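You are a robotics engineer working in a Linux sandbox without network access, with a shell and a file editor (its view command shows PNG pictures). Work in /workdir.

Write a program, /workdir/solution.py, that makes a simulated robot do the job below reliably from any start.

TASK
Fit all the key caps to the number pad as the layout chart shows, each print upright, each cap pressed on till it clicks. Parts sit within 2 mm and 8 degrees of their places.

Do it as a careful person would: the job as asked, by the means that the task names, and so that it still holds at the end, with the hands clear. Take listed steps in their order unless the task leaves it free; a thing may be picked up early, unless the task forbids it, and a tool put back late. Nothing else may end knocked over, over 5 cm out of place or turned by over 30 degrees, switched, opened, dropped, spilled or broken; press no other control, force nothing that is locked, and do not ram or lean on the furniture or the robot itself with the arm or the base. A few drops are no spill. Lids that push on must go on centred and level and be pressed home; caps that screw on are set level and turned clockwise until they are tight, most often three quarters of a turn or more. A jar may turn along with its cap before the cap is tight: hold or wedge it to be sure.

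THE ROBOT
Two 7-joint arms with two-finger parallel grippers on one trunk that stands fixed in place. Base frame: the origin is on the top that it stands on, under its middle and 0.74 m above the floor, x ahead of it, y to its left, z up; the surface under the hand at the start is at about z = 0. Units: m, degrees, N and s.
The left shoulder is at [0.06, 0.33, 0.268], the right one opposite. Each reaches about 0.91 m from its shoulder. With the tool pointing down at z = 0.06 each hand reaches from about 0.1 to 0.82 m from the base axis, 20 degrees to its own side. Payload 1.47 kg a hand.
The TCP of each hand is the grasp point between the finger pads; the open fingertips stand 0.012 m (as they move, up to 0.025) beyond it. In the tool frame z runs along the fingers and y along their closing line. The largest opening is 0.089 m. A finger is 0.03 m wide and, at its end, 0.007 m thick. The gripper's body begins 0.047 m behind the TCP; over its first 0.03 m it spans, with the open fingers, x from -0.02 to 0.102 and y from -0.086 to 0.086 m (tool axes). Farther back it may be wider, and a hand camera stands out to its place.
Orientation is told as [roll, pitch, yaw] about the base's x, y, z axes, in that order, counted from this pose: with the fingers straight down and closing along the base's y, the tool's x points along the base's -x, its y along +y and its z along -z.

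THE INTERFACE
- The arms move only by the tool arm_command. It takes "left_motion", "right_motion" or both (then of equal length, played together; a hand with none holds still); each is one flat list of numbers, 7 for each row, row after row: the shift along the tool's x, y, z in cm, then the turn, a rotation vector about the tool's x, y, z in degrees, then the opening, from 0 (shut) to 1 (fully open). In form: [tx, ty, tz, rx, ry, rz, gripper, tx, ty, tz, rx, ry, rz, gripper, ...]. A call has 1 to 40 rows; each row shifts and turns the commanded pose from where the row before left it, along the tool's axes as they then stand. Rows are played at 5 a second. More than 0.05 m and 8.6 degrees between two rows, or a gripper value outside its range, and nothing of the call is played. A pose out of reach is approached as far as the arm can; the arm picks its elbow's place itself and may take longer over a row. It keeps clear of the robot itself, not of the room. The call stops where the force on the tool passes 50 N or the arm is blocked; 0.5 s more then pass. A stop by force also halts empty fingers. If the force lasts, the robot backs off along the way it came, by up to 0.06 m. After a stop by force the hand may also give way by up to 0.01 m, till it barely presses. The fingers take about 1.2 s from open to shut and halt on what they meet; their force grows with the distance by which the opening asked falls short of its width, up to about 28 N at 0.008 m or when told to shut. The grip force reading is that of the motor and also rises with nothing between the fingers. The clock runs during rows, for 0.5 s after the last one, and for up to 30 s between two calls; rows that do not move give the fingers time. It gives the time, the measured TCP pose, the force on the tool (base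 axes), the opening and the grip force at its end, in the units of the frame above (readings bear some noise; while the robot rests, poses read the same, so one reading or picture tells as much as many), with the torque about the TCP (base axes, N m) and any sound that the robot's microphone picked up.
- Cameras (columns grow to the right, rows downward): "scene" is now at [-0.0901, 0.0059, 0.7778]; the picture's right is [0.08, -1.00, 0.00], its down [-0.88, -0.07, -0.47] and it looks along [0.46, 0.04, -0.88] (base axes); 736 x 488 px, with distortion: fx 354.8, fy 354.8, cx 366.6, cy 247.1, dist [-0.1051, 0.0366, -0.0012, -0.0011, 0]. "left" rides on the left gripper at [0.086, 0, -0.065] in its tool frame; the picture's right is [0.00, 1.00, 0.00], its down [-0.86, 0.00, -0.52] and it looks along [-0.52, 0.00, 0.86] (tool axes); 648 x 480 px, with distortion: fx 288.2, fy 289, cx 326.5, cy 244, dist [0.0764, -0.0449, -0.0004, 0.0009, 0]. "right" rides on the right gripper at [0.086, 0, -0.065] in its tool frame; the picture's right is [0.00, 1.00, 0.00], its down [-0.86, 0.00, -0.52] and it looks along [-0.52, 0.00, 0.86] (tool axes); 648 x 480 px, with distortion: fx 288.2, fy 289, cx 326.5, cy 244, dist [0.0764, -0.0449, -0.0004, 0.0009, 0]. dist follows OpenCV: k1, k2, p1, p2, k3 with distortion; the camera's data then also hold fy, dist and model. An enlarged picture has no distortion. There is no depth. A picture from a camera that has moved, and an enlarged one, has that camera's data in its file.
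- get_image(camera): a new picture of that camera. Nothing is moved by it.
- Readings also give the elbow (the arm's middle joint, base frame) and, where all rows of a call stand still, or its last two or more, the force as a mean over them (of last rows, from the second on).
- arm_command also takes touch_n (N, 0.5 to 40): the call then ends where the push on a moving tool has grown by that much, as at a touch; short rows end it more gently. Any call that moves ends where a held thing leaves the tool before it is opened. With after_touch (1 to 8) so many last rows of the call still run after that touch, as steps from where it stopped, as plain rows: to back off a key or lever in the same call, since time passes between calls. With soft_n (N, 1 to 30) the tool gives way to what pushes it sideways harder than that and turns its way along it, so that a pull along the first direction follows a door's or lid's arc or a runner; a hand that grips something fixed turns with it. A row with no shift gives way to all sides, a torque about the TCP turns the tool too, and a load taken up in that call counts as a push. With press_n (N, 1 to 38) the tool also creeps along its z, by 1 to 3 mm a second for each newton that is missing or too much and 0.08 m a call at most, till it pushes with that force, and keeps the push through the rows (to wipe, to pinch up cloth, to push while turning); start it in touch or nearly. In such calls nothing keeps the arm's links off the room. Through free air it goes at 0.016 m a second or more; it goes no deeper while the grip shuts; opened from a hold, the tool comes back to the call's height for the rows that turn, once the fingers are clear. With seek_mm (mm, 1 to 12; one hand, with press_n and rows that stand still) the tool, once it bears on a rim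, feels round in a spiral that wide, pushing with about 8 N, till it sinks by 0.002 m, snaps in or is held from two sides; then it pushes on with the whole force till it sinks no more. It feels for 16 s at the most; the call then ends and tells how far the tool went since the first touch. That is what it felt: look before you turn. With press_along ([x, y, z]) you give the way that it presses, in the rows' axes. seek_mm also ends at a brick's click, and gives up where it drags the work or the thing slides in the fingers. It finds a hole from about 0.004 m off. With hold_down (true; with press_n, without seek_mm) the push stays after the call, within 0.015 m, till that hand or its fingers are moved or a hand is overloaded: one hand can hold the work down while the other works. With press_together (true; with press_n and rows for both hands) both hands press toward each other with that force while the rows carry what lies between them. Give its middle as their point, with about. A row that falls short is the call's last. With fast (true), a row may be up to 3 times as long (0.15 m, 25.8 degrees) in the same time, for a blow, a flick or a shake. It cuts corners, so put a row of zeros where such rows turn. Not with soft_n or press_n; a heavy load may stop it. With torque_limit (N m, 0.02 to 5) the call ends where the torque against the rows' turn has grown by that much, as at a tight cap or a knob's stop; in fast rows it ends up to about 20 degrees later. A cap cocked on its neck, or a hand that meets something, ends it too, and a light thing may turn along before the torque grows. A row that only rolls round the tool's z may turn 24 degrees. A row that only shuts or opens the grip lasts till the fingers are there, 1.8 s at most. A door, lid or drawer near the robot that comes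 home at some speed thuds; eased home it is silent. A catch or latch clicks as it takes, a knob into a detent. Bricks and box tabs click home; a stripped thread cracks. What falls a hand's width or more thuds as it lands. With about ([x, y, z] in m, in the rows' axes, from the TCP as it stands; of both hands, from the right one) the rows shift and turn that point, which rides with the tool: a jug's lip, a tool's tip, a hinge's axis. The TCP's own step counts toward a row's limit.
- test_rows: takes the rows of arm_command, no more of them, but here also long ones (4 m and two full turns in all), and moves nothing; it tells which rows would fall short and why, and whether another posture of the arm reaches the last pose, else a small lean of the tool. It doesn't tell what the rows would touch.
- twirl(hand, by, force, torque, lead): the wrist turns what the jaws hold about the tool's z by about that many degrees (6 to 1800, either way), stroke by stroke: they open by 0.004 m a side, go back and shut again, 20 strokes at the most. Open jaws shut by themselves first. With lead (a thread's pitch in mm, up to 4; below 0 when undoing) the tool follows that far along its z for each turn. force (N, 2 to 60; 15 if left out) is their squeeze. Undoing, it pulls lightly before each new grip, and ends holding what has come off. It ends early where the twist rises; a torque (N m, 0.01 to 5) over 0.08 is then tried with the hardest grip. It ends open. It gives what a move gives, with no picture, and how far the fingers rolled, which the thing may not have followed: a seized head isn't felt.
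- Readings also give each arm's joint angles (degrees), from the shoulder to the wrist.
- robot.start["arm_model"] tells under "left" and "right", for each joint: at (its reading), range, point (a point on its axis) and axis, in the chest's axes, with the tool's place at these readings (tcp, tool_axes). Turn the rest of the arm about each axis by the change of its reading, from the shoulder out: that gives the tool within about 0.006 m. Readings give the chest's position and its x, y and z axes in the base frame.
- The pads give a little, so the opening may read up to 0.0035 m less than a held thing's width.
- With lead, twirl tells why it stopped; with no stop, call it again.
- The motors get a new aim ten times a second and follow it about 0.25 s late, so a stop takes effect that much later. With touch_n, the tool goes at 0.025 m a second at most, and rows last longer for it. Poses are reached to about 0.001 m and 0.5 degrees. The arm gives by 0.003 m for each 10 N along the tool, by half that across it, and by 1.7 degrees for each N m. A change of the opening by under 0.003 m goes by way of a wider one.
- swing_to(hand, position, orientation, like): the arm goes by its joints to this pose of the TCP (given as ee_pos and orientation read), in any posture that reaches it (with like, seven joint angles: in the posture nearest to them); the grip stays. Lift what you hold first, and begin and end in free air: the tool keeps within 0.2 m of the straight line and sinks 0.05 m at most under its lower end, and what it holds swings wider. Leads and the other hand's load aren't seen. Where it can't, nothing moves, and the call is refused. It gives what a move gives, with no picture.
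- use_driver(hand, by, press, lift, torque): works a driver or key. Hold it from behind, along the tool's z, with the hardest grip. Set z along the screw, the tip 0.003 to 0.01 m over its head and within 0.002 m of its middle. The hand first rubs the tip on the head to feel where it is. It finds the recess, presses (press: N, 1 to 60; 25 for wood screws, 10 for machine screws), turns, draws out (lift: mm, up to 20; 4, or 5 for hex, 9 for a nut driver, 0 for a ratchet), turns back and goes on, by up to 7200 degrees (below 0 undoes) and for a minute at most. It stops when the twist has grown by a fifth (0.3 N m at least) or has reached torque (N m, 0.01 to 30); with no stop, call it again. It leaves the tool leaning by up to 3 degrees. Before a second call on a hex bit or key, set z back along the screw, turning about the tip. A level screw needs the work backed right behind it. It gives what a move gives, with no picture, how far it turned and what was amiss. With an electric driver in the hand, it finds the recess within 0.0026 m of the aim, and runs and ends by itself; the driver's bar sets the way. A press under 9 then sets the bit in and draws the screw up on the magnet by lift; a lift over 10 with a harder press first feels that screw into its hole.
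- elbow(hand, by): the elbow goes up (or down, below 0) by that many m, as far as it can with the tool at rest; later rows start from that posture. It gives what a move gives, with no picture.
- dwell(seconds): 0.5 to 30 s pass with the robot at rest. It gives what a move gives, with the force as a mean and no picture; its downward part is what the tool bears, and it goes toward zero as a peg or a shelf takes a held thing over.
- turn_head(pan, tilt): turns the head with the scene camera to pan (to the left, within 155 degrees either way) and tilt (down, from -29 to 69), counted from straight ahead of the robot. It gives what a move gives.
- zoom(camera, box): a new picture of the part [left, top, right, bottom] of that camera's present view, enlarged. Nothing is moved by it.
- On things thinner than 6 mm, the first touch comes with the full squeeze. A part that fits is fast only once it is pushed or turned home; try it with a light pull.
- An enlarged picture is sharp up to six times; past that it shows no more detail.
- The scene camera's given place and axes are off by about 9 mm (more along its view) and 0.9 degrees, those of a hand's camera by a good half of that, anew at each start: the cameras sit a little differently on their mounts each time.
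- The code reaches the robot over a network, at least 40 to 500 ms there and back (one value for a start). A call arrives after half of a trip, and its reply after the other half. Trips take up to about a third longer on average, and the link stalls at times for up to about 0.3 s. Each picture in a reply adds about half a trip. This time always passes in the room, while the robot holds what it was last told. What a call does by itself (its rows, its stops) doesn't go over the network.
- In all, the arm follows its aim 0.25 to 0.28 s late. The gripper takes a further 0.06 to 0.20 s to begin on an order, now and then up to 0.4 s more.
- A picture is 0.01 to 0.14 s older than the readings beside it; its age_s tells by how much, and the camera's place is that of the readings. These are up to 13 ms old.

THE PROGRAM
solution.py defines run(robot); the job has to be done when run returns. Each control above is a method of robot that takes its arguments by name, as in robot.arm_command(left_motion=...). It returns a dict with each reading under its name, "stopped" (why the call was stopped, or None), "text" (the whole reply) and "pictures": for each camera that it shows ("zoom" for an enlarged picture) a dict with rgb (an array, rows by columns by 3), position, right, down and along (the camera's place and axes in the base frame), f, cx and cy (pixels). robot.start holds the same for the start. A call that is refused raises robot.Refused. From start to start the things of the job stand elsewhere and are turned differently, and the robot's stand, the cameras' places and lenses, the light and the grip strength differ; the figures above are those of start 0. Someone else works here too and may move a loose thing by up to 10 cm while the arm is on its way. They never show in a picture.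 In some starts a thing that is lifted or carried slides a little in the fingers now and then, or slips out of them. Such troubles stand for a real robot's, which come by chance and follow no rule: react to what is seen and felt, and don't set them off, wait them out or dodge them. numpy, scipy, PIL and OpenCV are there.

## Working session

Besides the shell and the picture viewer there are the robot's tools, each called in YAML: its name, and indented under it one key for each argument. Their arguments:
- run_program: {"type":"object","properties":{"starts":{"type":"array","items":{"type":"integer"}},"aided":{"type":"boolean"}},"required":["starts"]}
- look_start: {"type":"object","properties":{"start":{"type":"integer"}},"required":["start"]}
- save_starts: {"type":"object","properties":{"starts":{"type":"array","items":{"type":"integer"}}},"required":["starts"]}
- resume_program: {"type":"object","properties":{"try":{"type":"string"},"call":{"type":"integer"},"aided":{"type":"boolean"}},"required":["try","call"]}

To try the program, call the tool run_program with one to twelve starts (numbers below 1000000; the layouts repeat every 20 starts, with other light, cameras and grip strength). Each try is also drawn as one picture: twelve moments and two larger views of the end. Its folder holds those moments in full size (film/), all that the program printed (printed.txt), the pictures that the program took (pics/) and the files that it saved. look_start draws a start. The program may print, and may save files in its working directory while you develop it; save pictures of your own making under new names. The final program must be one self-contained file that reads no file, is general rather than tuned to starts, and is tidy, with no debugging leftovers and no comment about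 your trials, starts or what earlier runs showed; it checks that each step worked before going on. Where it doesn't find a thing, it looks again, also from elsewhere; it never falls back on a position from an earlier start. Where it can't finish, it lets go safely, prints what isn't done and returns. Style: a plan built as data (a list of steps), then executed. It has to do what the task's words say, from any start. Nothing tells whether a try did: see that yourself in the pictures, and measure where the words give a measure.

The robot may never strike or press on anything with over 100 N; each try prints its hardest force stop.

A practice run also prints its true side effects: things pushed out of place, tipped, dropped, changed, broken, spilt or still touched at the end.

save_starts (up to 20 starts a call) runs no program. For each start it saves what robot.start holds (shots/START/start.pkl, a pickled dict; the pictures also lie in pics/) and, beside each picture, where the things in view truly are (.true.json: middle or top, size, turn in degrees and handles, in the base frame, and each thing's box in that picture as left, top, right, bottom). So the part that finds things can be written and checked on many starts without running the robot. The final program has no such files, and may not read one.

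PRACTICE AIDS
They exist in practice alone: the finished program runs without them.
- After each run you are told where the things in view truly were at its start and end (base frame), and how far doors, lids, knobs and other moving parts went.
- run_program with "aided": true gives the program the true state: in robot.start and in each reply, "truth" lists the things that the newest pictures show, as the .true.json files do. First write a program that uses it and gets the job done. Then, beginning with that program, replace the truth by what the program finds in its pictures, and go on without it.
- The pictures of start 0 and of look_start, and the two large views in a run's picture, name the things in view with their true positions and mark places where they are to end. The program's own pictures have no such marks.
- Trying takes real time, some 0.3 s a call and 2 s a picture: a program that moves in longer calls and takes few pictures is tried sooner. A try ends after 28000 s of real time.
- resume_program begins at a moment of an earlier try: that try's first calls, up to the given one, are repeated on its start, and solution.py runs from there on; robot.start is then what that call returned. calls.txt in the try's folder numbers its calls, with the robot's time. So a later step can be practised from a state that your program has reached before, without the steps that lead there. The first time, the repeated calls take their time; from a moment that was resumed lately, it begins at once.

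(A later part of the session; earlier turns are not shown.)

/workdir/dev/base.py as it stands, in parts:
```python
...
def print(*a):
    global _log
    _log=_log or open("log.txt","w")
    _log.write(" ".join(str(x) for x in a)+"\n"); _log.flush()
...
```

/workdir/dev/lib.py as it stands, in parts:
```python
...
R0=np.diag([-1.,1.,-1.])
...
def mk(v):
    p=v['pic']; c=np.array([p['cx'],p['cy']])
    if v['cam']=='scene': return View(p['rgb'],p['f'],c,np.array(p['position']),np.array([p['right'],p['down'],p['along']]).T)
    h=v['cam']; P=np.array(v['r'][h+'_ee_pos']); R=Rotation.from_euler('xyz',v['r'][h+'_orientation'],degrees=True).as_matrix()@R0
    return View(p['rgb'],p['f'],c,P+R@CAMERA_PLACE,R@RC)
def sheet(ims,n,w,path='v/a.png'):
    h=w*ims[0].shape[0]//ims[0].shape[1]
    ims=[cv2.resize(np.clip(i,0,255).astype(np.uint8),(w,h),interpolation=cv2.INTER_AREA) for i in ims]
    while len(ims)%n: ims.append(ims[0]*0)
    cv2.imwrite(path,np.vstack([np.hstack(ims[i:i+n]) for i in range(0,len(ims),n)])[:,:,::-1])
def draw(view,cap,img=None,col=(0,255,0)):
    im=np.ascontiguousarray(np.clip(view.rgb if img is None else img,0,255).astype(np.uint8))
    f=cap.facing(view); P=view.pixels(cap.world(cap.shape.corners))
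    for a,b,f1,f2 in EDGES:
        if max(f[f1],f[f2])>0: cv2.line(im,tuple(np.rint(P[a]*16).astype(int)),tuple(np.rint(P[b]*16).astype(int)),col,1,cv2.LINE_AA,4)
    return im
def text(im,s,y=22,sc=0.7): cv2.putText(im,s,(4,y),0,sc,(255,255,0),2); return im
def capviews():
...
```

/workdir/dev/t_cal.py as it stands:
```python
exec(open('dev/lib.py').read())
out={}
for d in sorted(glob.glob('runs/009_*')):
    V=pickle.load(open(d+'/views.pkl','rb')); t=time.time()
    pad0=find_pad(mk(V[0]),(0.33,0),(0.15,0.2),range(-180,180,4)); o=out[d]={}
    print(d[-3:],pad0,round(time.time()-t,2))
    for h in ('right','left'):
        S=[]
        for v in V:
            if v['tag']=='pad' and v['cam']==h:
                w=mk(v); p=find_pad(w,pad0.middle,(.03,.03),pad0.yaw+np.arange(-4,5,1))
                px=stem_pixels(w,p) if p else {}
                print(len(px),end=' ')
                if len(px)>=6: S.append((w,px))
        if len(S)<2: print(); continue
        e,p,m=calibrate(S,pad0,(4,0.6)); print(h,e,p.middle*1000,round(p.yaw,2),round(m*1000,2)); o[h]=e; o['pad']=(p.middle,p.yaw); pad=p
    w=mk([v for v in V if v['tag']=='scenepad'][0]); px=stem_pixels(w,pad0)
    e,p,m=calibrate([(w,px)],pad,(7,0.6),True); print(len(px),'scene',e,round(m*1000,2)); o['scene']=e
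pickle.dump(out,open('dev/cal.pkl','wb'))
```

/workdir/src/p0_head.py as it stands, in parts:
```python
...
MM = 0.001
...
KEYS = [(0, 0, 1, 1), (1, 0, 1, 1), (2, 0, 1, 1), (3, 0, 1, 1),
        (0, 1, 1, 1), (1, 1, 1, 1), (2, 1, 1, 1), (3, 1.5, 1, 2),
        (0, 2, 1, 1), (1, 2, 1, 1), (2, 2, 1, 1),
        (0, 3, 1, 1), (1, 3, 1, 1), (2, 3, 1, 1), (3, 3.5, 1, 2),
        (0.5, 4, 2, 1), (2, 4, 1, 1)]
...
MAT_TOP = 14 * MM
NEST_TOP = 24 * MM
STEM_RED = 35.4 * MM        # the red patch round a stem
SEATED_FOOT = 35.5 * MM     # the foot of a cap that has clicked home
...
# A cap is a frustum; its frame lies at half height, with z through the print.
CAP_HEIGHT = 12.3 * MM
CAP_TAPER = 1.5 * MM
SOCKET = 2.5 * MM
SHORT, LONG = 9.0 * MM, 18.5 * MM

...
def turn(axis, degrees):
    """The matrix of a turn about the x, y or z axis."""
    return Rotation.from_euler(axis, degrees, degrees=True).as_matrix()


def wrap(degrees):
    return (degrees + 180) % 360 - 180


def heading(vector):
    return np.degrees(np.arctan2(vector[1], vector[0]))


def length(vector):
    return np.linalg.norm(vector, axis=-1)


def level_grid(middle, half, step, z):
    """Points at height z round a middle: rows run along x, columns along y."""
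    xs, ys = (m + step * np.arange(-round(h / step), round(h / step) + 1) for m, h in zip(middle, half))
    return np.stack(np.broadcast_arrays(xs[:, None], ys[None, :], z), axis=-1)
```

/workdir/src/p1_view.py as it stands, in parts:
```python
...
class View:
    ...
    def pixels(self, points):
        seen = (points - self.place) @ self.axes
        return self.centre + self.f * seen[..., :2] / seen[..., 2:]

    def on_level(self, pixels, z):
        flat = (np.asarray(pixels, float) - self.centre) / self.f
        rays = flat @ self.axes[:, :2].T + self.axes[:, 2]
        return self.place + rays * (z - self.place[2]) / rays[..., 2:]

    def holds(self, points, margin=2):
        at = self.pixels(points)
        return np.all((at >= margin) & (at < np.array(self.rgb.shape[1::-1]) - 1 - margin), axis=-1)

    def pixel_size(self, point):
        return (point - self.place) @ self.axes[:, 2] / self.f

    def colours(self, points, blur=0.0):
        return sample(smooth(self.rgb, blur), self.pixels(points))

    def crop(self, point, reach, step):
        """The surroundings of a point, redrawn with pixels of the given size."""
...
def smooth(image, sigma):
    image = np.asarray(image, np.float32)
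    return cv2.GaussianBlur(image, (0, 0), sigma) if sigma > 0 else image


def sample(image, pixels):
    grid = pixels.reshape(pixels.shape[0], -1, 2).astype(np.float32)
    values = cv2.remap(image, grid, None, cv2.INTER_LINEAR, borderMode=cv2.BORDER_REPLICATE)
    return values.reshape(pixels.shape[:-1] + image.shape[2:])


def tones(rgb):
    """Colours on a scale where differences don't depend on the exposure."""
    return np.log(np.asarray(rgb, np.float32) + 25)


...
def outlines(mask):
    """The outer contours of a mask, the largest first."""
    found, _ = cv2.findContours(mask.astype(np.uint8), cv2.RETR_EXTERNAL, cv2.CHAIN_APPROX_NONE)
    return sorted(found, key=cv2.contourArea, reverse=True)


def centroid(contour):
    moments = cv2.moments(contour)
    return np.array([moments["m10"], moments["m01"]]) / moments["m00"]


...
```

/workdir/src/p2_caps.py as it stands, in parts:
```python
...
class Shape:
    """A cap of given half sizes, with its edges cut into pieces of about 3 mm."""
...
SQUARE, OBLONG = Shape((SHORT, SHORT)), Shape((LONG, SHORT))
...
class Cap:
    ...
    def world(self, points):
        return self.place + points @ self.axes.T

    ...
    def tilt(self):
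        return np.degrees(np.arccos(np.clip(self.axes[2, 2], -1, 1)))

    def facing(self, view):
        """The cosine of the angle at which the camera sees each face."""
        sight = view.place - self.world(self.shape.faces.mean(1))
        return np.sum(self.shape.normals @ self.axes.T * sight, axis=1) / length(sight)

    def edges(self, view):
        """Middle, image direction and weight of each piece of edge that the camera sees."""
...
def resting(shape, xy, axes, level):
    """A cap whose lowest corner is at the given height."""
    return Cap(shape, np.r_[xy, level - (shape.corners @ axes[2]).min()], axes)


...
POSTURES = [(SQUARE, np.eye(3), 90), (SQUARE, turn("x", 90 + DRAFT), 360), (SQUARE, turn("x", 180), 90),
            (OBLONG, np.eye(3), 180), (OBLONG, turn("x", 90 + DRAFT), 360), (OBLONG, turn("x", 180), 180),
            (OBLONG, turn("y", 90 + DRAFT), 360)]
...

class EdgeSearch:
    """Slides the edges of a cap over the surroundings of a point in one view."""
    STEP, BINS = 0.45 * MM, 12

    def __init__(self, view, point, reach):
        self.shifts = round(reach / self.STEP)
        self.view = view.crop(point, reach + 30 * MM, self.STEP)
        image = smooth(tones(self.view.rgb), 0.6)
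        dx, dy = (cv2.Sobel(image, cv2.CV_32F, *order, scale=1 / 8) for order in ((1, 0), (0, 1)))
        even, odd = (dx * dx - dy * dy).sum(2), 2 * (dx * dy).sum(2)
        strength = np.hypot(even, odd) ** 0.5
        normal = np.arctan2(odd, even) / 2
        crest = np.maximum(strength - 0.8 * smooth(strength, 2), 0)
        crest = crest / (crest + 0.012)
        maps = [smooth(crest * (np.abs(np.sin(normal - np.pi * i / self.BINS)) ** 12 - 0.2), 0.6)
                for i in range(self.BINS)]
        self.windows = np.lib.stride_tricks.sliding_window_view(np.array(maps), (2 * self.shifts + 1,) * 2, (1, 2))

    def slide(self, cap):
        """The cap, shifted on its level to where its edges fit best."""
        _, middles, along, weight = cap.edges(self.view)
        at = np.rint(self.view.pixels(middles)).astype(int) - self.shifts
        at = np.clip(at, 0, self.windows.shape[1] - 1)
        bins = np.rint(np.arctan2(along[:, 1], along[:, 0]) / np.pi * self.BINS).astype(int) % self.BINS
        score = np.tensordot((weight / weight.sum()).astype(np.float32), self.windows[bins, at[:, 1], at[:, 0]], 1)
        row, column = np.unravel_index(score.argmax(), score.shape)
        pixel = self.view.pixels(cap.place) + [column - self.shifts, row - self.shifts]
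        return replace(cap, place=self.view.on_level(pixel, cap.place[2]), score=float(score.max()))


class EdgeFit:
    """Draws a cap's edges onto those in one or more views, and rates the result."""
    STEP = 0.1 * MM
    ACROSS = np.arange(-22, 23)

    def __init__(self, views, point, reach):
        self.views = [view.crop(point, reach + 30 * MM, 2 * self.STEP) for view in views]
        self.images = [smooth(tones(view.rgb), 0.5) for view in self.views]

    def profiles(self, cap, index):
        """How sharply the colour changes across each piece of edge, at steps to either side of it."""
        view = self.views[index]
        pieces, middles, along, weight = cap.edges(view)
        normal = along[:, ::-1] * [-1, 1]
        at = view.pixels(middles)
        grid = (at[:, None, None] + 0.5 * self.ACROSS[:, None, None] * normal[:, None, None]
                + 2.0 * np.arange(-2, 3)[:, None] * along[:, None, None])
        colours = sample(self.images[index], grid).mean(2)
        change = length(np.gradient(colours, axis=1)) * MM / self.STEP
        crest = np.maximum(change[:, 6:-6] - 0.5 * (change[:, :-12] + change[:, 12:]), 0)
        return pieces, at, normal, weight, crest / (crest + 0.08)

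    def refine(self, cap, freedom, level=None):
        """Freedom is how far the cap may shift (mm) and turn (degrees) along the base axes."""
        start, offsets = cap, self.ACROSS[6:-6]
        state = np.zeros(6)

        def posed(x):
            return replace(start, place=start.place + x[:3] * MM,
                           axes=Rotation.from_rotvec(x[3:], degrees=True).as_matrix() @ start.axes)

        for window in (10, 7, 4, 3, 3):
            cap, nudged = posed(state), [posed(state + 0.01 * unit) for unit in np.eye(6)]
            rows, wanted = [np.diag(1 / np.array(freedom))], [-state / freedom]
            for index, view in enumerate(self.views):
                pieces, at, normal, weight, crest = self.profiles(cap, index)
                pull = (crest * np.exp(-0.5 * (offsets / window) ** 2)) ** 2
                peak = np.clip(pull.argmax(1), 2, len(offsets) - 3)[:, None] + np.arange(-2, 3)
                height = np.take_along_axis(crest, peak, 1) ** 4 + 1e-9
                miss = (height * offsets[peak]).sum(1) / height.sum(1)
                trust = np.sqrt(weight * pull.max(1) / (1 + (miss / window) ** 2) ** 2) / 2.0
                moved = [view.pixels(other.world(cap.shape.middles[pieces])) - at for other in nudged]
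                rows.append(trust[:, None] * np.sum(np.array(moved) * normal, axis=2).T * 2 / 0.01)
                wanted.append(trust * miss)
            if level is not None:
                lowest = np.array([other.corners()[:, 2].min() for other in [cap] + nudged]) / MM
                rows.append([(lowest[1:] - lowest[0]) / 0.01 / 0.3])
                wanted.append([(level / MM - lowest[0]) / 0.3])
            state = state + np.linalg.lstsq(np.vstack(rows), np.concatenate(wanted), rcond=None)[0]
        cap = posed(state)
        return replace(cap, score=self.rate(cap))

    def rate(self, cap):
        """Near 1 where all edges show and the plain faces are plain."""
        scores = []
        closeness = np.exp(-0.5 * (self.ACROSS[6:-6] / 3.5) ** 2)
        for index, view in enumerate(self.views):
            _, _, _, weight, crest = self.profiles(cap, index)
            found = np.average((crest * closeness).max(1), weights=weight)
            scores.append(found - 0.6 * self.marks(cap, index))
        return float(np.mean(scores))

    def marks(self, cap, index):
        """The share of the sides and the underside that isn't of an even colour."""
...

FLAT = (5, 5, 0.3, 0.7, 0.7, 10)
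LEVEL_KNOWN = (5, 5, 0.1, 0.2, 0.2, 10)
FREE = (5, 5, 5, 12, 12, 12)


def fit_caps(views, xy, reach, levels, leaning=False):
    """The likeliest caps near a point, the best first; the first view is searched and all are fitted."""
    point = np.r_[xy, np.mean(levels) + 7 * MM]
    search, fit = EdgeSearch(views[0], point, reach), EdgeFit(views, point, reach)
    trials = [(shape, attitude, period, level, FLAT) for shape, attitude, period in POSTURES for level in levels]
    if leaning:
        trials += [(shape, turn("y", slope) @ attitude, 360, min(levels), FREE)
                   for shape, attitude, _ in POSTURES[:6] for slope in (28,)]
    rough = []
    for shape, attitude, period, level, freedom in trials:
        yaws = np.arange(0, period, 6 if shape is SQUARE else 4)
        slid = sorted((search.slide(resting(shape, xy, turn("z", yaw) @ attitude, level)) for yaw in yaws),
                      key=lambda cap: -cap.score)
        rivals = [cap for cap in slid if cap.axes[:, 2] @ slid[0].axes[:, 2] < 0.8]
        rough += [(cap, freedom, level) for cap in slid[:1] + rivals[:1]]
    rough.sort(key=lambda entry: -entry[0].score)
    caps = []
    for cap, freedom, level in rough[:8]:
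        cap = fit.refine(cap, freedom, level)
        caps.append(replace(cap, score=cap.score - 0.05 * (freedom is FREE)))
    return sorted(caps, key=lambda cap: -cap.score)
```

View /workdir/v/a.png

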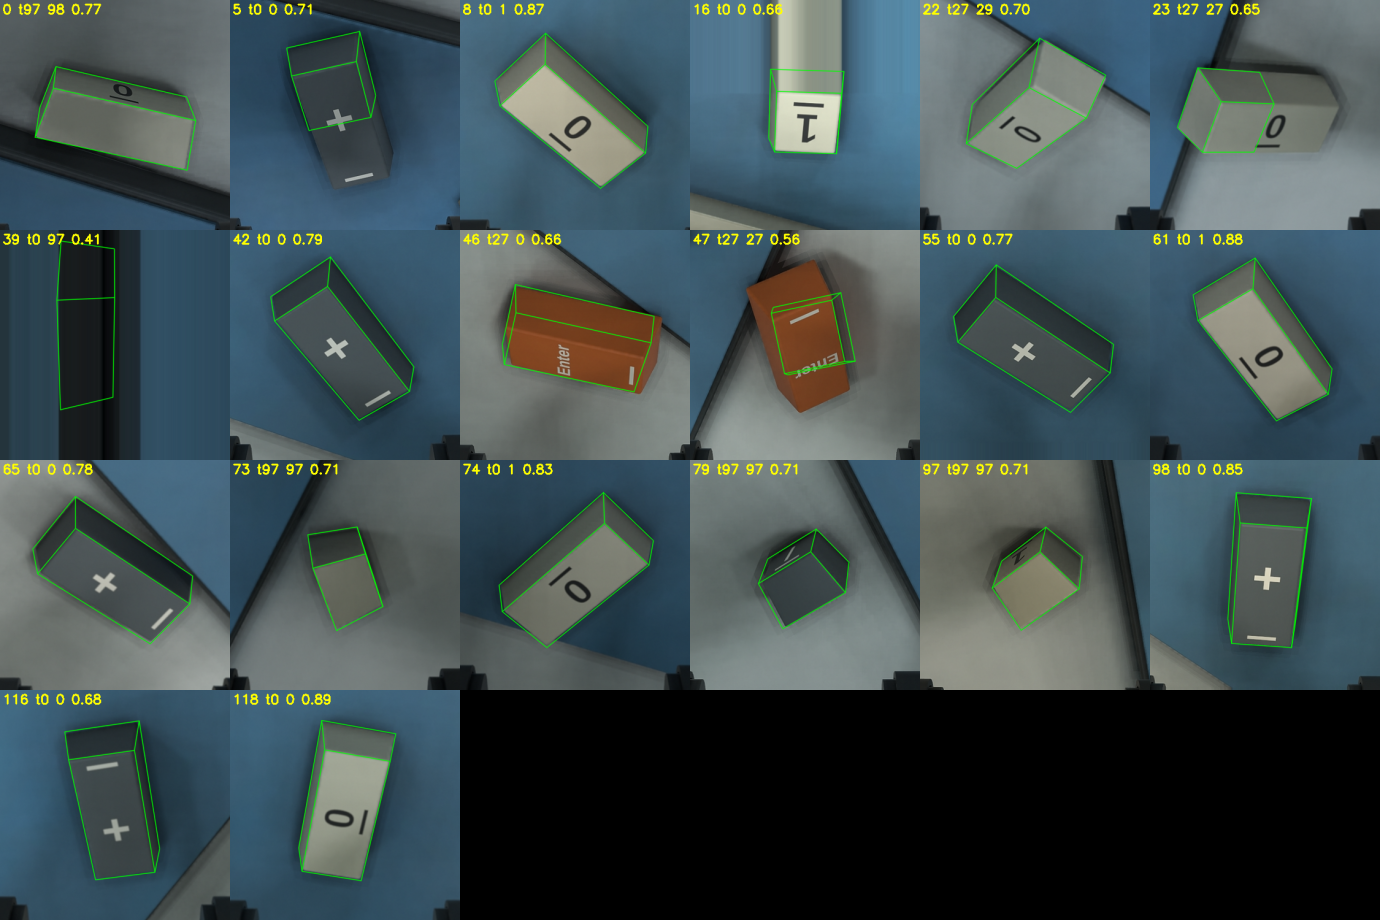

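```bash
cd /workdir && python - <<'E'
s=open('src/p2_caps.py').read()
a=s.index('class EdgeSearch'); b=s.index('class EdgeFit')
s=s[:a]+'''class EdgeSearch:
    """Slides the edges of a cap over the surroundings of a point in one view."""
    BINS = 12

    def __init__(self, view, point, reach, step):
        self.shifts = round(reach / step)
        self.view = view.crop(point, reach + 30 * MM, step)
        image = smooth(tones(self.view.rgb), 0.6)
        dx, dy = (cv2.Sobel(image, cv2.CV_32F, *order, scale=1 / 8) for order in ((1, 0), (0, 1)))
        even, odd = (dx * dx - dy * dy).sum(2), 2 * (dx * dy).sum(2)
        strength = np.hypot(even, odd) ** 0.5
        normal = np.arctan2(odd, even) / 2
        crest = np.maximum(strength - 0.8 * smooth(strength, 2), 0)
        crest = crest / (crest + 0.012)
        self.maps = np.array([smooth(crest * (np.abs(np.sin(normal - np.pi * i / self.BINS)) ** 12 - 0.2), 0.6)
                              for i in range(self.BINS)])
        self.windows = np.lib.stride_tricks.sliding_window_view(self.maps, (2 * self.shifts + 1,) * 2, (1, 2))

    def template(self, cap):
        _, middles, along, weight = cap.edges(self.view)
        bins = np.rint(np.arctan2(along[:, 1], along[:, 0]) / np.pi * self.BINS).astype(int) % self.BINS
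        return middles, bins, (weight / weight.sum()).astype(np.float32)

    def slide(self, cap):
        """The cap, shifted on its level to where its edges fit best."""
        middles, bins, weight = self.template(cap)
        at = np.clip(np.rint(self.view.pixels(middles)).astype(int) - self.shifts, 0, self.windows.shape[1] - 1)
        score = np.tensordot(weight, self.windows[bins, at[:, 1], at[:, 0]], 1)
        row, column = np.unravel_index(score.argmax(), score.shape)
        pixel = self.view.pixels(cap.place) + [column - self.shifts, row - self.shifts]
        return replace(cap, place=self.view.on_level(pixel, cap.place[2]), score=float(score.max()))

    def choose(self, cap, places):
        """The cap at the best of the given places, with this view's evidence added."""
        middles, bins, weight = self.template(cap)
        at = np.rint(self.view.pixels(middles + (places - cap.place)[:, None])).astype(int)
        at = np.clip(at, 0, self.maps.shape[1] - 1)
        score = self.maps[bins, at[..., 1], at[..., 0]] @ weight
        return replace(cap, place=places[score.argmax()], score=cap.score + float(score.max()))


'''+s[b:]
s=s.replace('''        self.views = [view.crop(point, reach + 30 * MM, 2 * self.STEP) for view in views]
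''','''        self.sources = views
        self.views = [view.crop(point, reach + 30 * MM, 2 * self.STEP) for view in views]
''')
s=s.replace('''        return pieces, at, normal, weight, crest / (crest + 0.08)
''','''        crest *= self.sources[index].holds(middles)[:, None]
        return pieces, at, normal, weight, crest / (crest + 0.08)
''')
s=s.replace('''        return float(np.mean(scores))
''','''        return float(0.5 + (np.mean(scores) - 0.5) * (1.5 if cap.shape is OBLONG else 1))
''').replace('"""Near 1 where all edges show and the plain faces are plain."""','"""Well over 0.5 where the edges show and the plain faces are plain; a long cap is more evidence."""')
s=s[:s.index('FLAT = (')]+'''FLAT = (5, 5, 0.3, 0.7, 0.7, 10)
FREE = (5, 5, 5, 12, 12, 12)


def best_first(caps):
    return sorted(caps, key=lambda cap: -cap.score)


def resting_caps(views, xy, reach, levels):
    """The likeliest caps that rest on a face near a point, the best first."""
    point = np.r_[xy, np.mean(levels) + 7 * MM]
    search, fit = EdgeSearch(views[0], point, reach, 0.45 * MM), EdgeFit(views, point, reach)
    rough = []
    for (shape, attitude, period), level in product(POSTURES, levels):
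        slid = best_first(search.slide(resting(shape, xy, turn("z", yaw) @ attitude, level))
                          for yaw in range(0, period, 6 if shape is SQUARE else 4))
        rough += slid[:1] + [cap for cap in slid if cap.axes[:, 2] @ slid[0].axes[:, 2] < 0.8][:1]
    return best_first(fit.refine(cap, FLAT) for cap in best_first(rough)[:10])


def tilted_caps(views, xy, reach, heights):
    """The likeliest caps in any attitude, their middle within the given heights; it takes two views."""
    point = np.r_[xy, np.mean(heights)]
    first, second = (EdgeSearch(view, point, reach + 10 * MM * i, 0.65 * MM) for i, view in enumerate(views[:2]))
    fit = EdgeFit(views, point, reach + 10 * MM)
    count, caps = 330, []
    leans = Rotation.from_euler("yz", [[np.arccos(1 - (2 * i + 1) / count), 2.39996 * i] for i in range(count)])
    for shape, spins in ((SQUARE, np.arange(0, 90, 10)), (OBLONG, np.arange(0, 180, 9))):
        spun = [turn("z", spin) for spin in spins]
        rough = best_first(first.slide(Cap(shape, point, lean @ spin)) for lean in leans.as_matrix() for spin in spun)
        levels = np.arange(*heights, 0.5 * MM)[:, None]
        rough = best_first(second.choose(cap, first.view.on_level(first.view.pixels(cap.place), levels))
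                           for cap in rough[:300])
        rough = best_first(fit.refine(cap, FREE) for cap in rough[:14])
        caps += [fit.refine(cap, FREE) for cap in rough[:3]]
    return best_first(caps)
'''
# drop the level constraint
a=s.index('            if level is not None:'); b=s.index('            state = state + np.linalg.lstsq')
s=s[:a]+s[b:]
s=s.replace('def refine(self, cap, freedom, level=None)','def refine(self, cap, freedom)')
open('src/p2_caps.py','w').write(s)
E
cat > dev/t_fit.py <<'E'
exec(open('dev/lib.py').read())
rng=np.random.default_rng(0); ims=[]; E=[]; res=[]
t0=time.time(); CV=capviews(); G={}
for s,i,w,t,v in CV: G.setdefault((s,i),[]).append((w,t,v))
for (s,i),g in G.items():
    w,t,v=g[0]; W=[x[0] for x in g]
    c=np.array(t['centre']); odd=c[2]<0.019; xy=c[:2]+rng.uniform(-.005,.005,2)
    caps=resting_caps(W,xy,0.010,[0,MAT_TOP] if odd else [MAT_TOP])
    ok=lambda b: abs(b.tilt()-t['tilt'])<8 and (b.shape is OBLONG)==(max(t['size'])>0.03) and length(b.place-c)<0.003
    if odd and len(W)>1:
        t1=time.time(); free=tilted_caps(W,xy,0.010,(0.004,0.022)); f=free[0]
        print(s,i,t['tilt'],'rest %.2f %s free %.2f %s'%(caps[0].score,ok(caps[0]),f.score,ok(f)),round(f.tilt(),1),(f.place-c)*1000,round(time.time()-t1,1))
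        if f.score>caps[0].score+0.04: caps=free+caps
    b=caps[0]
    riv=max([k.score for k in caps if not ok(k)],default=0); good=max([k.score for k in caps if ok(k)],default=0)
    res.append((good,riv))
    if ok(b) and t['tilt']==0:
        R=Rotation.from_euler('xyz',v['r'][v['cam']+'_orientation'],degrees=True).as_matrix()@R0
        E.append(np.r_[R.T@(b.place-c)*1000,(heading(b.axes[:,0])-t['yaw']+45)%90-45])
        if abs(E[-1][3])>1.5: print('yaw',s,i,E[-1])
    if good-riv<0.1 or good<0.5:
        print('   weak',s,i,t['tilt'],'good %.2f rival %.2f'%(good,riv),round(b.tilt()),(b.place-c)*1000)
        for w in W: cr=w.crop(c,0.028,0.00015); ims.append(text(draw(cr,b),f'{s} {i} t{t["tilt"]} {b.tilt():.0f} {b.score:.2f}'))
print(len(CV),(time.time()-t0)/len(CV),np.mean(E,0),np.std(E,0),np.percentile(res,[5,50,95],axis=0))
if ims: sheet(ims[:24],6,230)
E
python dev/t_fit.py
```

```text
100 15 97 rest 0.93 True free 0.94 True 97.9 [ 0.22  0.25 -0.39] 1.9
yaw 100 4 [ 0.36  0.2  -0.02  2.26]
104 14 180 rest 1.02 True free 1.03 True 178.9 [-0.64 -0.29 -0.53] 1.8
yaw 104 13 [-0.16  0.03 -0.01  1.63]
104 7 180 rest 0.86 True free 0.90 True 176.4 [-0.19 -0.06 -0.12] 2.0
104 10 0 rest 0.75 True free 0.76 True 3.4 [-0.55  0.03 -0.14] 1.9
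   weak 104 11 0 good 0.48 rival 0.19 0 [-0.43  0.18  0.08]
107 1 0 rest 0.78 True free 0.79 True 1.4 [-0.12 -0.07 -0.03] 2.0
107 15 27 rest 0.37 False free 0.86 True 26.5 [-0.89 -0.36 -1.47] 1.8
yaw 107 8 [-0.52 -0.77  0.01  2.25]
yaw 107 13 [-0.32  0.15  0.01  2.28]
107 5 180 rest 0.79 True free 0.80 True 178.1 [ 0.41  0.4  -0.81] 2.1
yaw 107 11 [ 0.03 -0.25  0.    1.66]
110 8 97 rest 0.72 True free 0.73 True 96.3 [ 0.37 -0.02  0.13] 1.8
110 14 97 rest 1.02 True free 1.02 True 96.5 [-0.13 -0.66 -0.4 ] 1.9
   weak 110 15 0 good 0.00 rival -0.13 0 [-13.31   0.74   0.15]
yaw 110 9 [ 0.03 -0.16 -0.02  1.63]
112 14 27 rest 0.40 False free 0.75 True 26.2 [ 1.13  1.05 -1.15] 1.9
   weak 112 14 27 good 0.75 rival 0.66 26 [ 1.13  1.05 -1.15]
yaw 112 12 [-0.54  0.61  0.01  2.1 ]
112 10 97 rest 0.59 True free 0.75 True 98.8 [ 0.67  0.25 -1.11] 1.8
yaw 112 1 [-0.38 -0.18 -0.03 -1.95]
113 4 97 rest 0.68 True free 0.77 True 99.1 [ 0.33 -0.47 -0.45] 1.8
   weak 113 4 97 good 0.77 rival 0.71 99 [ 0.33 -0.47 -0.45]
yaw 113 11 [0.01 0.12 0.04 1.57]
113 7 0 rest 0.92 True free 0.90 True 1.7 [0.06 0.16 0.03] 1.8
114 12 97 rest 0.73 True free 0.75 True 98.2 [-0.49  0.43 -0.17] 2.6
114 13 97 rest 0.75 True free 0.75 True 96.5 [ 0.25 -0.07 -0.47] 2.6
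114 1 97 rest 0.78 True free 0.77 True 96.0 [-0.17  0.29 -0.41] 2.7
114 5 180 rest 0.85 True free 0.85 True 178.0 [ 0.09  0.08 -0.25] 2.6
114 11 0 rest 0.79 True free 0.79 True 1.7 [-0.01  0.01 -0.23] 2.4
116 15 97 rest 0.95 True free 0.91 True 93.6 [-0.23  0.31 -0.91] 1.9
116 5 0 rest 0.76 True free 0.77 True 1.4 [ 0.57 -0.03 -0.1 ] 2.2
116 11 97 rest 0.69 True free 0.75 True 97.5 [-0.52  0.02 -0.78] 2.1
yaw 116 13 [-0.4   0.29  0.02 -2.07]
yaw 118 4 [-0.55  0.17 -0.03  2.37]
118 7 31 rest 0.26 False free 0.84 True 30.3 [-0.09  0.14 -1.08] 1.8
yaw 118 5 [ 0.28  0.59 -0.    2.62]
yaw 118 10 [0.27 0.1  0.02 1.54]
yaw 118 8 [0.48 1.1  0.04 2.3 ]
119 4 97 rest 0.68 True free 0.69 True 97.0 [ 0.13 -0.   -0.52] 1.8
119 9 97 rest 0.79 True free 0.79 True 98.4 [-0.35  0.17  0.19] 1.7
119 1 0 rest 0.71 True free 0.72 True 2.2 [0.3  0.27 0.71] 2.1
yaw 119 0 [-0.22 -0.21 -0.02  2.07]
126 0.5616395889766632 [-0.19 -0.01  0.02  0.23] [0.31 0.3  0.09 1.09] [[0.71 0.28]
 [0.84 0.43]
 [1.05 0.77]]
```

```bash
cd /workdir && cat > dev/t_dims.py <<'E'
exec(open('dev/lib.py').read())
CV=capviews(); S=[]
for s,i,w,t,v in CV:
    if t['tilt']!=0: continue
    c=np.array(t['centre']); lv=MAT_TOP if c[2]>0.019 else 0
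    b=resting_caps([w],c[:2],0.003,[lv])[0]
    if b.score>0.6 and b.tilt()<5: S.append((EdgeFit([w],c,0.003),b,lv,t,v))
pickle.dump(0,open('/dev/null','wb'))
def ev(short,long_,h,tap):
    global CAP_HEIGHT,CAP_TAPER
    CAP_HEIGHT,CAP_TAPER=h*MM,tap*MM
    sq,ob=Shape((short*MM,short*MM)),Shape((long_*MM,short*MM)); sc=[];E=[]
    for fit,b,lv,t,v in S:
        k=fit.refine(resting(sq if b.shape is SQUARE else ob,b.place[:2],turn('z',heading(b.axes[:,0])),lv),(5,5,0.05,0.1,0.1,10)); sc.append(k.score)
        R=Rotation.from_euler('xyz',v['r'][v['cam']+'_orientation'],degrees=True).as_matrix()@R0
        E.append(np.r_[R.T@(k.place-t['centre'])*1000,(heading(k.axes[:,0])-t['yaw']+45)%90-45])
    print((short,long_,h,tap),'%.4f'%np.mean(sc),np.mean(E,0),np.std(E,0)); return np.mean(sc)
x=[9,18.5,12.3,1.5]; best=ev(*x)
for it in range(2):
  for k,st in ((3,0.15),(0,0.1),(2,0.25),(1,0.15)):
    for sg in (1,-1):
        while True:
            y=list(x); y[k]=round(y[k]+sg*st,2); e=ev(*y)
            if e>best: best,x=e,y
            else: break
print(x)
E
python dev/t_dims.py | tail -30
```

```text
(9, 18.5, 12.3, 1.5) 0.8029 [-0.12 -0.02 -0.15  0.19] [0.29 0.31 0.   1.18]
(9, 18.5, 12.3, 1.65) 0.8334 [-0.07 -0.03 -0.15  0.15] [0.29 0.31 0.   0.9 ]
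(9, 18.5, 12.3, 1.8) 0.8380 [-0.15 -0.03 -0.15  0.14] [0.3  0.31 0.   0.77]
(9, 18.5, 12.3, 1.95) 0.8164 [-0.28 -0.03 -0.15  0.09] [0.31 0.31 0.   0.64]
(9, 18.5, 12.3, 1.65) 0.8334 [-0.07 -0.03 -0.15  0.15] [0.29 0.31 0.   0.9 ]
(9.1, 18.5, 12.3, 1.8) 0.8098 [-0.09 -0.02 -0.15  0.18] [0.3  0.32 0.   1.09]
(8.9, 18.5, 12.3, 1.8) 0.8406 [-0.17 -0.04 -0.15  0.08] [0.3  0.3  0.   0.54]
(8.8, 18.5, 12.3, 1.8) 0.8242 [-0.16 -0.03 -0.15  0.07] [0.31 0.31 0.   0.49]
(8.9, 18.5, 12.55, 1.8) 0.8270 [-0.09 -0.03 -0.27  0.09] [0.31 0.3  0.   0.59]
(8.9, 18.5, 12.05, 1.8) 0.8500 [-0.23 -0.04 -0.02  0.08] [0.3  0.3  0.   0.51]
(8.9, 18.5, 11.8, 1.8) 0.8560 [-0.29 -0.04  0.1   0.07] [0.3  0.3  0.   0.49]
(8.9, 18.5, 11.55, 1.8) 0.8546 [-0.36 -0.04  0.22  0.08] [0.3 0.3 0.  0.5]
(8.9, 18.65, 11.8, 1.8) 0.8550 [-0.3  -0.04  0.1   0.07] [0.3  0.3  0.   0.49]
(8.9, 18.35, 11.8, 1.8) 0.8546 [-0.29 -0.04  0.1   0.07] [0.3  0.3  0.   0.49]
(8.9, 18.5, 11.8, 1.95) 0.8066 [-0.38 -0.02  0.1   0.08] [0.32 0.32 0.   0.56]
(8.9, 18.5, 11.8, 1.65) 0.8740 [-0.25 -0.04  0.1   0.08] [0.29 0.3  0.   0.53]
(8.9, 18.5, 11.8, 1.5) 0.8712 [-0.23 -0.04  0.1   0.11] [0.29 0.3  0.   0.59]
(9.0, 18.5, 11.8, 1.65) 0.8651 [-0.28 -0.04  0.1   0.12] [0.29 0.3  0.   0.65]
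(8.8, 18.5, 11.8, 1.65) 0.8664 [-0.22 -0.04  0.1   0.06] [0.3  0.3  0.   0.45]
(8.9, 18.5, 12.05, 1.65) 0.8670 [-0.17 -0.04 -0.02  0.1 ] [0.29 0.3  0.   0.55]
(8.9, 18.5, 11.55, 1.65) 0.8756 [-0.33 -0.04  0.23  0.08] [0.29 0.3  0.   0.5 ]
(8.9, 18.5, 11.3, 1.65) 0.8722 [-0.42 -0.05  0.35  0.08] [0.3  0.3  0.   0.51]
(8.9, 18.65, 11.55, 1.65) 0.8740 [-0.34 -0.04  0.23  0.08] [0.29 0.3  0.   0.5 ]
(8.9, 18.35, 11.55, 1.65) 0.8748 [-0.32 -0.04  0.22  0.08] [0.3 0.3 0.  0.5]
[8.9, 18.5, 11.55, 1.65]
```

```bash
cd /workdir && sed -i 's/^STEM_RED = 35.4/STEM_RED = 35.1/; s/^CAP_HEIGHT = 12.3/CAP_HEIGHT = 11.9/; s/^CAP_TAPER = 1.5/CAP_TAPER = 1.6/; s/^SHORT, LONG = 9.0 \* MM, 18.5 \* MM/SHORT, LONG = 8.9 * MM, 18.45 * MM/' src/p0_head.py && python dev/t_cal.py >/dev/null && cat > src/p3_chart.py <<'E'


# ---------------------------------------------------------------- the chart and the prints

CELLS = np.array([key[:2] for key in KEYS], float)


def chart_homography(rgb):
    """The map from (column, row) to the pixels of the pad drawn on the chart, or None."""
    image = smooth(rgb, 0.8)
    light = image.max(2)
    threshold = 0.55 * np.percentile(light, 80)
    panel = np.float32([[-0.8, -0.75], [3.8, -0.75], [3.8, 5.2], [-0.8, 5.2]])
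    solid = cv2.morphologyEx((light < threshold).astype(np.uint8), cv2.MORPH_OPEN, np.ones((2, 2)))
    for outline in outlines(solid)[:6]:
        inside = cv2.drawContours(np.zeros_like(solid), [outline], -1, 1, cv2.FILLED)
        size = round(inside.sum() ** 0.5 / 8) | 1
        inside = cv2.morphologyEx(inside, cv2.MORPH_OPEN, np.ones((size, size)))
        cells = [cell for cell in outlines(inside & (light > threshold)) if cv2.contourArea(cell) > inside.sum() / 70]
        if len(cells) < 9:
            continue
        rim = outlines(inside)[0][:, 0]
        corners = np.float32([rim[(rim @ way).argmax()] for way in RING])
        middles = np.array([centroid(cell) for cell in cells])
        mapping = cv2.getPerspectiveTransform(panel, corners)
        for tolerance in (0.4, 0.15):
            gaps = length(cv2.perspectiveTransform(middles[None], np.linalg.inv(mapping))[0][:, None] - CELLS)
            near = gaps.min(1) < tolerance
            if near.sum() < 9:
                break
            mapping = cv2.findHomography(CELLS[gaps.argmin(1)][near], middles[near])[0]
        else:
            return mapping
    return None
E
cat > dev/t_chart.py <<'E'
exec(open('dev/lib.py').read())
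import json
rgb=cv2.imread('runs/003_start0/pics/005_zoom.png')[:,:,::-1].copy(); j=json.load(open('runs/003_start0/pics/005_zoom.json'))
H=chart_homography(rgb); print(H)
g=np.stack(np.meshgrid(np.arange(-1,4,1/100),np.arange(-1,5.5,1/100)),-1)
ch=sample(smooth(rgb,0),cv2.perspectiveTransform(g,H))
K=np.array([[j['f'],0,j['cx']],[0,j['f'],j['cy']],[0,0,1]]); A=np.array([j['right'],j['down'],j['along']]).T
M=A@np.linalg.inv(K)@H; M/=np.linalg.norm(M[:,0]); print(M,np.linalg.norm(M[:,1]),M[:,0]@M[:,1])
for pitch in (0.03,0.032,0.034,0.036): print(pitch,(j['position']+pitch*M@[1.5,5.2,1])*1000)
out=np.zeros((650,500,3),np.float32); best={}
for s,i,w,t,v in capviews():
    if t['tilt']!=0: continue
    c=np.array(t['centre']); b=resting_caps([w],c[:2],0.003,[MAT_TOP if c[2]>0.019 else 0])[0]
    if b.score<best.get(i,0.6): continue
    best[i]=b.score
    yaw=t['yaw']+(heading(b.axes[:,0])-t['yaw']+45)%90-45
    col,row,W,Hh=KEYS[i]; u,vv=np.meshgrid(np.arange(-50*W,50*W),np.arange(-50*Hh,50*Hh))
    P=b.place+[0,0,CAP_HEIGHT/2]+np.stack([u,-vv,0*u],-1)*0.16*MM*np.array([1 if W==1 else 1.1,1 if Hh==1 else 1.1,1])@turn('z',yaw).T
    x0=int((col+1)*100-50*W); y0=int((row+1)*100-50*Hh); out[y0:y0+100*Hh,x0:x0+100*W]=w.colours(P,0.5)
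cv2.imwrite('v/a.png',np.hstack([ch[:650,:500],out])[:,:,::-1])
E
python dev/t_chart.py
```

```text
[[ 55.58   5.69 166.  ]
 [  1.42  64.2  157.84]
 [ -0.     0.03   1.  ]]
[[  0.05  -0.51  17.08]
 [ -1.    -0.03   3.04]
 [ -0.01  -0.85 -13.73]] 0.9977852835249962 0.0067031472370377675
0.03 [344.6   47.85 232.12]
0.032 [373.57  50.64 195.74]
0.034 [402.55  53.44 159.36]
0.036 [431.53  56.24 122.98][ WARN:0@12.966] global loadsave.cpp:1063 imwrite_ Unsupported depth image for selected encoder is fallbacked to CV_8U.
```

View /workdir/v/a.png

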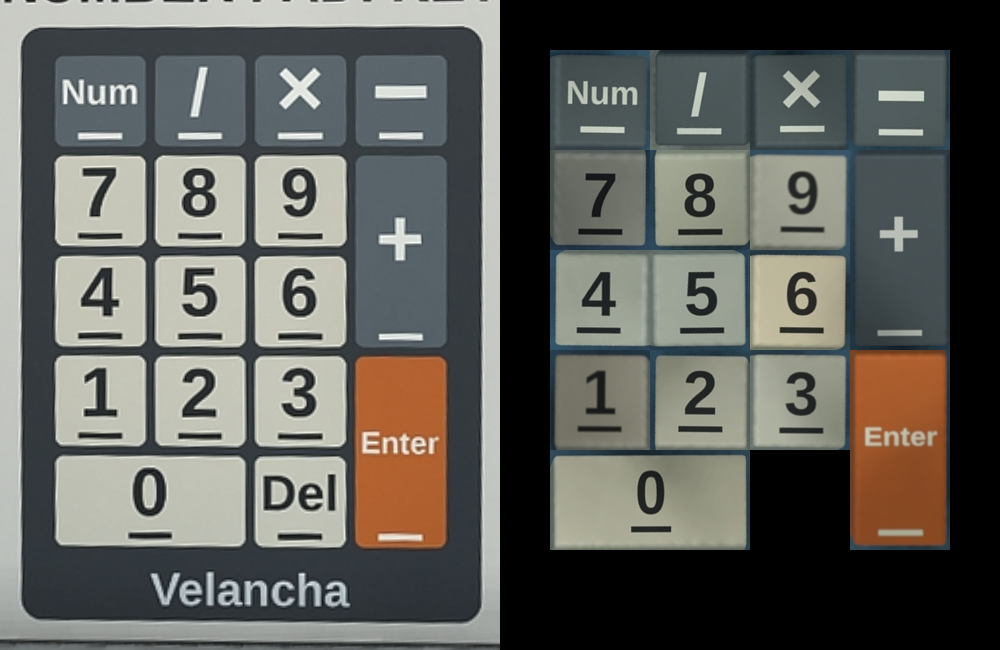

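```bash
cd /workdir && cat >> src/p3_chart.py <<'E'


def window(middle, half):
    """A grid of (right, down) offsets, in chart cells, at the scale on which prints are compared."""
    return level_grid(middle[::-1], half[::-1], 0.02, 0)[..., 1::-1].copy()


def mark_places(key):
    """Where a key's sign and its bar lie in its cell, each as a middle and half sizes."""
    return [((0, -0.09), (0.40, 0.30)), ((0, KEYS[key][3] / 2 - 0.15), (0.32, 0.06))]


class Chart:
    """The print of every key as the chart shows it, and the plane in which the chart leans."""
    CELL_ON_CAP = 15.2 * MM
    FOOT_ROW = 5.4

    def __init__(self, view, mapping):
        grey = smooth(view.rgb, 0.5).mean(2)
        self.marks = [[smooth(sample(grey, cv2.perspectiveTransform(cell + window(*place), mapping)), 0.6)
                       for place in mark_places(key)] for key, cell in enumerate(CELLS)]
        lens = np.array([[view.f, 0, view.centre[0]], [0, view.f, view.centre[1]], [0, 0, 1]])
        across, downward, _ = (view.axes @ np.linalg.inv(lens) @ mapping).T
        self.normal = np.cross(downward, across) / length(np.cross(downward, across))
        self.foot = view.on_level(cv2.perspectiveTransform(np.array([[[1.5, self.FOOT_ROW]]]), mapping)[0, 0], 0)

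    def distance(self, points):
        return (points - self.foot) @ self.normal

    def read(self, view, cap):
        """The cap with its key and the way its print points, or None where the print isn't clear."""
        if cap.facing(view)[TOP] < 0.4:
            return None
        grey = smooth(view.rgb, 0.1 * MM / view.pixel_size(cap.place)).mean(2)
        matches = []
        for key, quarter in product(range(len(KEYS)), range(4)):
            right, up, _ = turn("z", 90 * quarter).T
            span = np.abs([right[:2], up[:2]]) @ cap.shape.half
            if tuple(np.rint(span / SHORT)) != KEYS[key][2:]:
                continue
            fits = []
            for (middle, half), mark in zip(mark_places(key), self.marks[key]):
                offsets = window(middle, np.add(half, 0.08))
                offsets[..., 1] += middle[1] * 0.16 * (middle[1] > 0.5)
                points = self.CELL_ON_CAP * offsets @ np.array([right, -up]) + UP * CAP_HEIGHT / 2
                patch = smooth(sample(grey, view.pixels(cap.world(points))), 0.6)
                inked = np.ptp(tones(patch)) > 0.25
                fits.append(inked * cv2.matchTemplate(patch, mark, cv2.TM_CCOEFF_NORMED).max())
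            matches.append((fits[0] - max(0.0, 0.8 - fits[1]), key, up))
        (best, key, up), (second, _, _) = sorted(matches, key=lambda match: -match[0])[:2]
        self.last = (best, second)  #DEV
        return replace(cap, key=key, print_up=up) if best > 0.7 and best - second > 0.04 else None
E
cat >> dev/lib.py <<'E'
def chart0():
    import json
    rgb=cv2.imread('runs/003_start0/pics/005_zoom.png')[:,:,::-1].copy(); j=json.load(open('runs/003_start0/pics/005_zoom.json')); j['rgb']=rgb
    return Chart(mk(dict(pic=j,cam='scene')),chart_homography(rgb))
E
cat > dev/t_read.py <<'E'
exec(open('dev/lib.py').read())
ch=chart0(); print(ch.normal,ch.foot); R={}
for s,i,w,t,v in capviews():
    c=np.array(t['centre']); caps=resting_caps([w],c[:2],0.003,[MAT_TOP if c[2]>0.019 else 0]); b=caps[0]
    ch.last=None; k=ch.read(w,b)
    if t['tilt']==0:
        R.setdefault(i,[]).append(ch.last or (0,0))
        if k is None or k.key!=i or abs(wrap(heading(k.axes@k.print_up)-90-t['yaw']))>3: print('BAD',s,i,b.score,ch.last,k and k.key)
    elif ch.last: print('tilted',s,i,t['tilt'],round(b.score,2),np.round(ch.last,2),k and k.key)
for i in sorted(R): r=np.array(R[i]); print(i,len(r),'best min %.2f med %.2f'%(r[:,0].min(),np.median(r[:,0])),'margin min %.2f'%(r[:,0]-r[:,1]).min())
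E
python dev/t_read.py
```

```text
[-0.86 -0.05  0.52] [0.52 0.06 0.  ]
tilted 107 15 27 0.43 [0.13 0.13] None
tilted 107 15 27 0.45 [-0.23 -0.31] None
BAD 110 15 -0.17622891643876326 (np.float32(-0.010212988), np.float32(-0.07944891)) None
BAD 110 9 0.9144111585754312 (np.float32(0.9218538), np.float32(0.88752604)) None
tilted 112 14 27 0.73 [0.19 0.13] None
tilted 112 14 27 0.5 [-0.25 -0.35] None
0 5 best min 0.92 med 0.95 margin min 0.36
1 7 best min 0.95 med 0.97 margin min 0.56
2 4 best min 0.96 med 0.97 margin min 0.57
3 5 best min 0.96 med 0.96 margin min 0.50
4 4 best min 0.94 med 0.95 margin min 0.23
5 6 best min 0.94 med 0.95 margin min 0.05
6 5 best min 0.92 med 0.95 margin min 0.13
7 8 best min 0.87 med 0.98 margin min 0.60
8 7 best min 0.94 med 0.96 margin min 0.33
9 3 best min 0.92 med 0.95 margin min 0.03
10 8 best min 0.93 med 0.95 margin min 0.09
11 5 best min 0.94 med 0.95 margin min 0.28
12 3 best min 0.91 med 0.93 margin min 0.15
13 8 best min 0.90 med 0.94 margin min 0.08
14 4 best min 0.79 med 0.89 margin min 0.31
15 6 best min -0.01 med 0.95 margin min 0.07
```

```bash
cd /workdir && python - <<'E'
s=open('src/p3_chart.py').read()
s=s.replace('''    return level_grid(middle[::-1], half[::-1], 0.02, 0)[..., 1::-1].copy()
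''','''    return level_grid(middle[::-1], half[::-1], 0.0125, 0)[..., 1::-1].copy()


def strokes(patch):
    return smooth(patch, SA) - smooth(patch, SB)
''')
s=s.replace('''[[smooth(sample(grey, cv2.perspectiveTransform(cell + window(*place), mapping)), 0.6)
''','''[[strokes(sample(grey, cv2.perspectiveTransform(cell + window(*place), mapping)))
''')
s=s.replace('patch = smooth(sample(grey, view.pixels(cap.world(points))), 0.6)','patch = sample(grey, view.pixels(cap.world(points)))').replace('cv2.matchTemplate(patch, mark','cv2.matchTemplate(strokes(patch), mark')
open('src/p3_chart.py','w').write(s)
E
cat > dev/t_read.py <<'E'
exec(open('dev/lib.py').read())
S=[]
for s,i,w,t,v in capviews():
    c=np.array(t['centre']); b=resting_caps([w],c[:2],0.003,[MAT_TOP if c[2]>0.019 else 0])[0]
    if t['tilt']==0 and b.score>0.4: S.append((i,w,b))
for SA,SB,cell in ((1,100,15.2),(1,100,14.6),(1,100,14.0),(1,6,15.2),(1,6,14.6),(1,6,14.0),(1,4,14.6),(1.5,4,14.6)):
    Chart.CELL_ON_CAP=cell*MM; ch=chart0(); R=[]
    for i,w,b in S:
        k=ch.read(w,b); R.append((i,)+ch.last)
    R=np.array(R); m=R[:,1]-R[:,2]
    print(SA,SB,cell,'best',np.percentile(R[:,1],[0,10,50]),'margin',np.sort(m)[:6],R[np.argsort(m)[:6],0],R[np.argsort(R[:,1])[:4],0])
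E
python dev/t_read.py
```

```text
1 100 15.2 best [0.77 0.92 0.96] margin [0.06 0.06 0.06 0.06 0.07 0.07] [9. 9. 9. 5. 5. 5.] [14. 14.  7.  7.]
1 100 14.6 best [0.7  0.94 0.98] margin [0.08 0.08 0.08 0.09 0.09 0.09] [ 5.  5.  5. 13.  5. 10.] [14. 14.  7.  7.]
1 100 14.0 best [0.6  0.85 0.98] margin [0.08 0.09 0.09 0.09 0.09 0.09] [10. 10. 10. 10. 10. 10.] [14. 14.  7.  7.]
1 6 15.2 best [0.56 0.9  0.94] margin [0.08 0.08 0.09 0.1  0.11 0.11] [ 9.  9.  9.  5.  5. 13.] [14. 14.  7.  7.]
1 6 14.6 best [0.41 0.9  0.98] margin [0.11 0.12 0.12 0.12 0.12 0.13] [13. 13. 13. 13. 13.  5.] [14. 14.  7.  7.]
1 6 14.0 best [0.23 0.67 0.97] margin [0.02 0.04 0.12 0.12 0.13 0.13] [14. 14. 13. 10. 10. 13.] [14. 14.  7.  7.]
1 4 14.6 best [0.3  0.89 0.97] margin [0.11 0.11 0.12 0.12 0.12 0.12] [13. 13. 13. 13. 14. 13.] [14. 14.  7.  7.]
1.5 4 14.6 best [0.38 0.89 0.98] margin [0.11 0.11 0.11 0.12 0.12 0.13] [13. 13. 13. 13. 13.  5.] [14. 14.  7.  7.]
```

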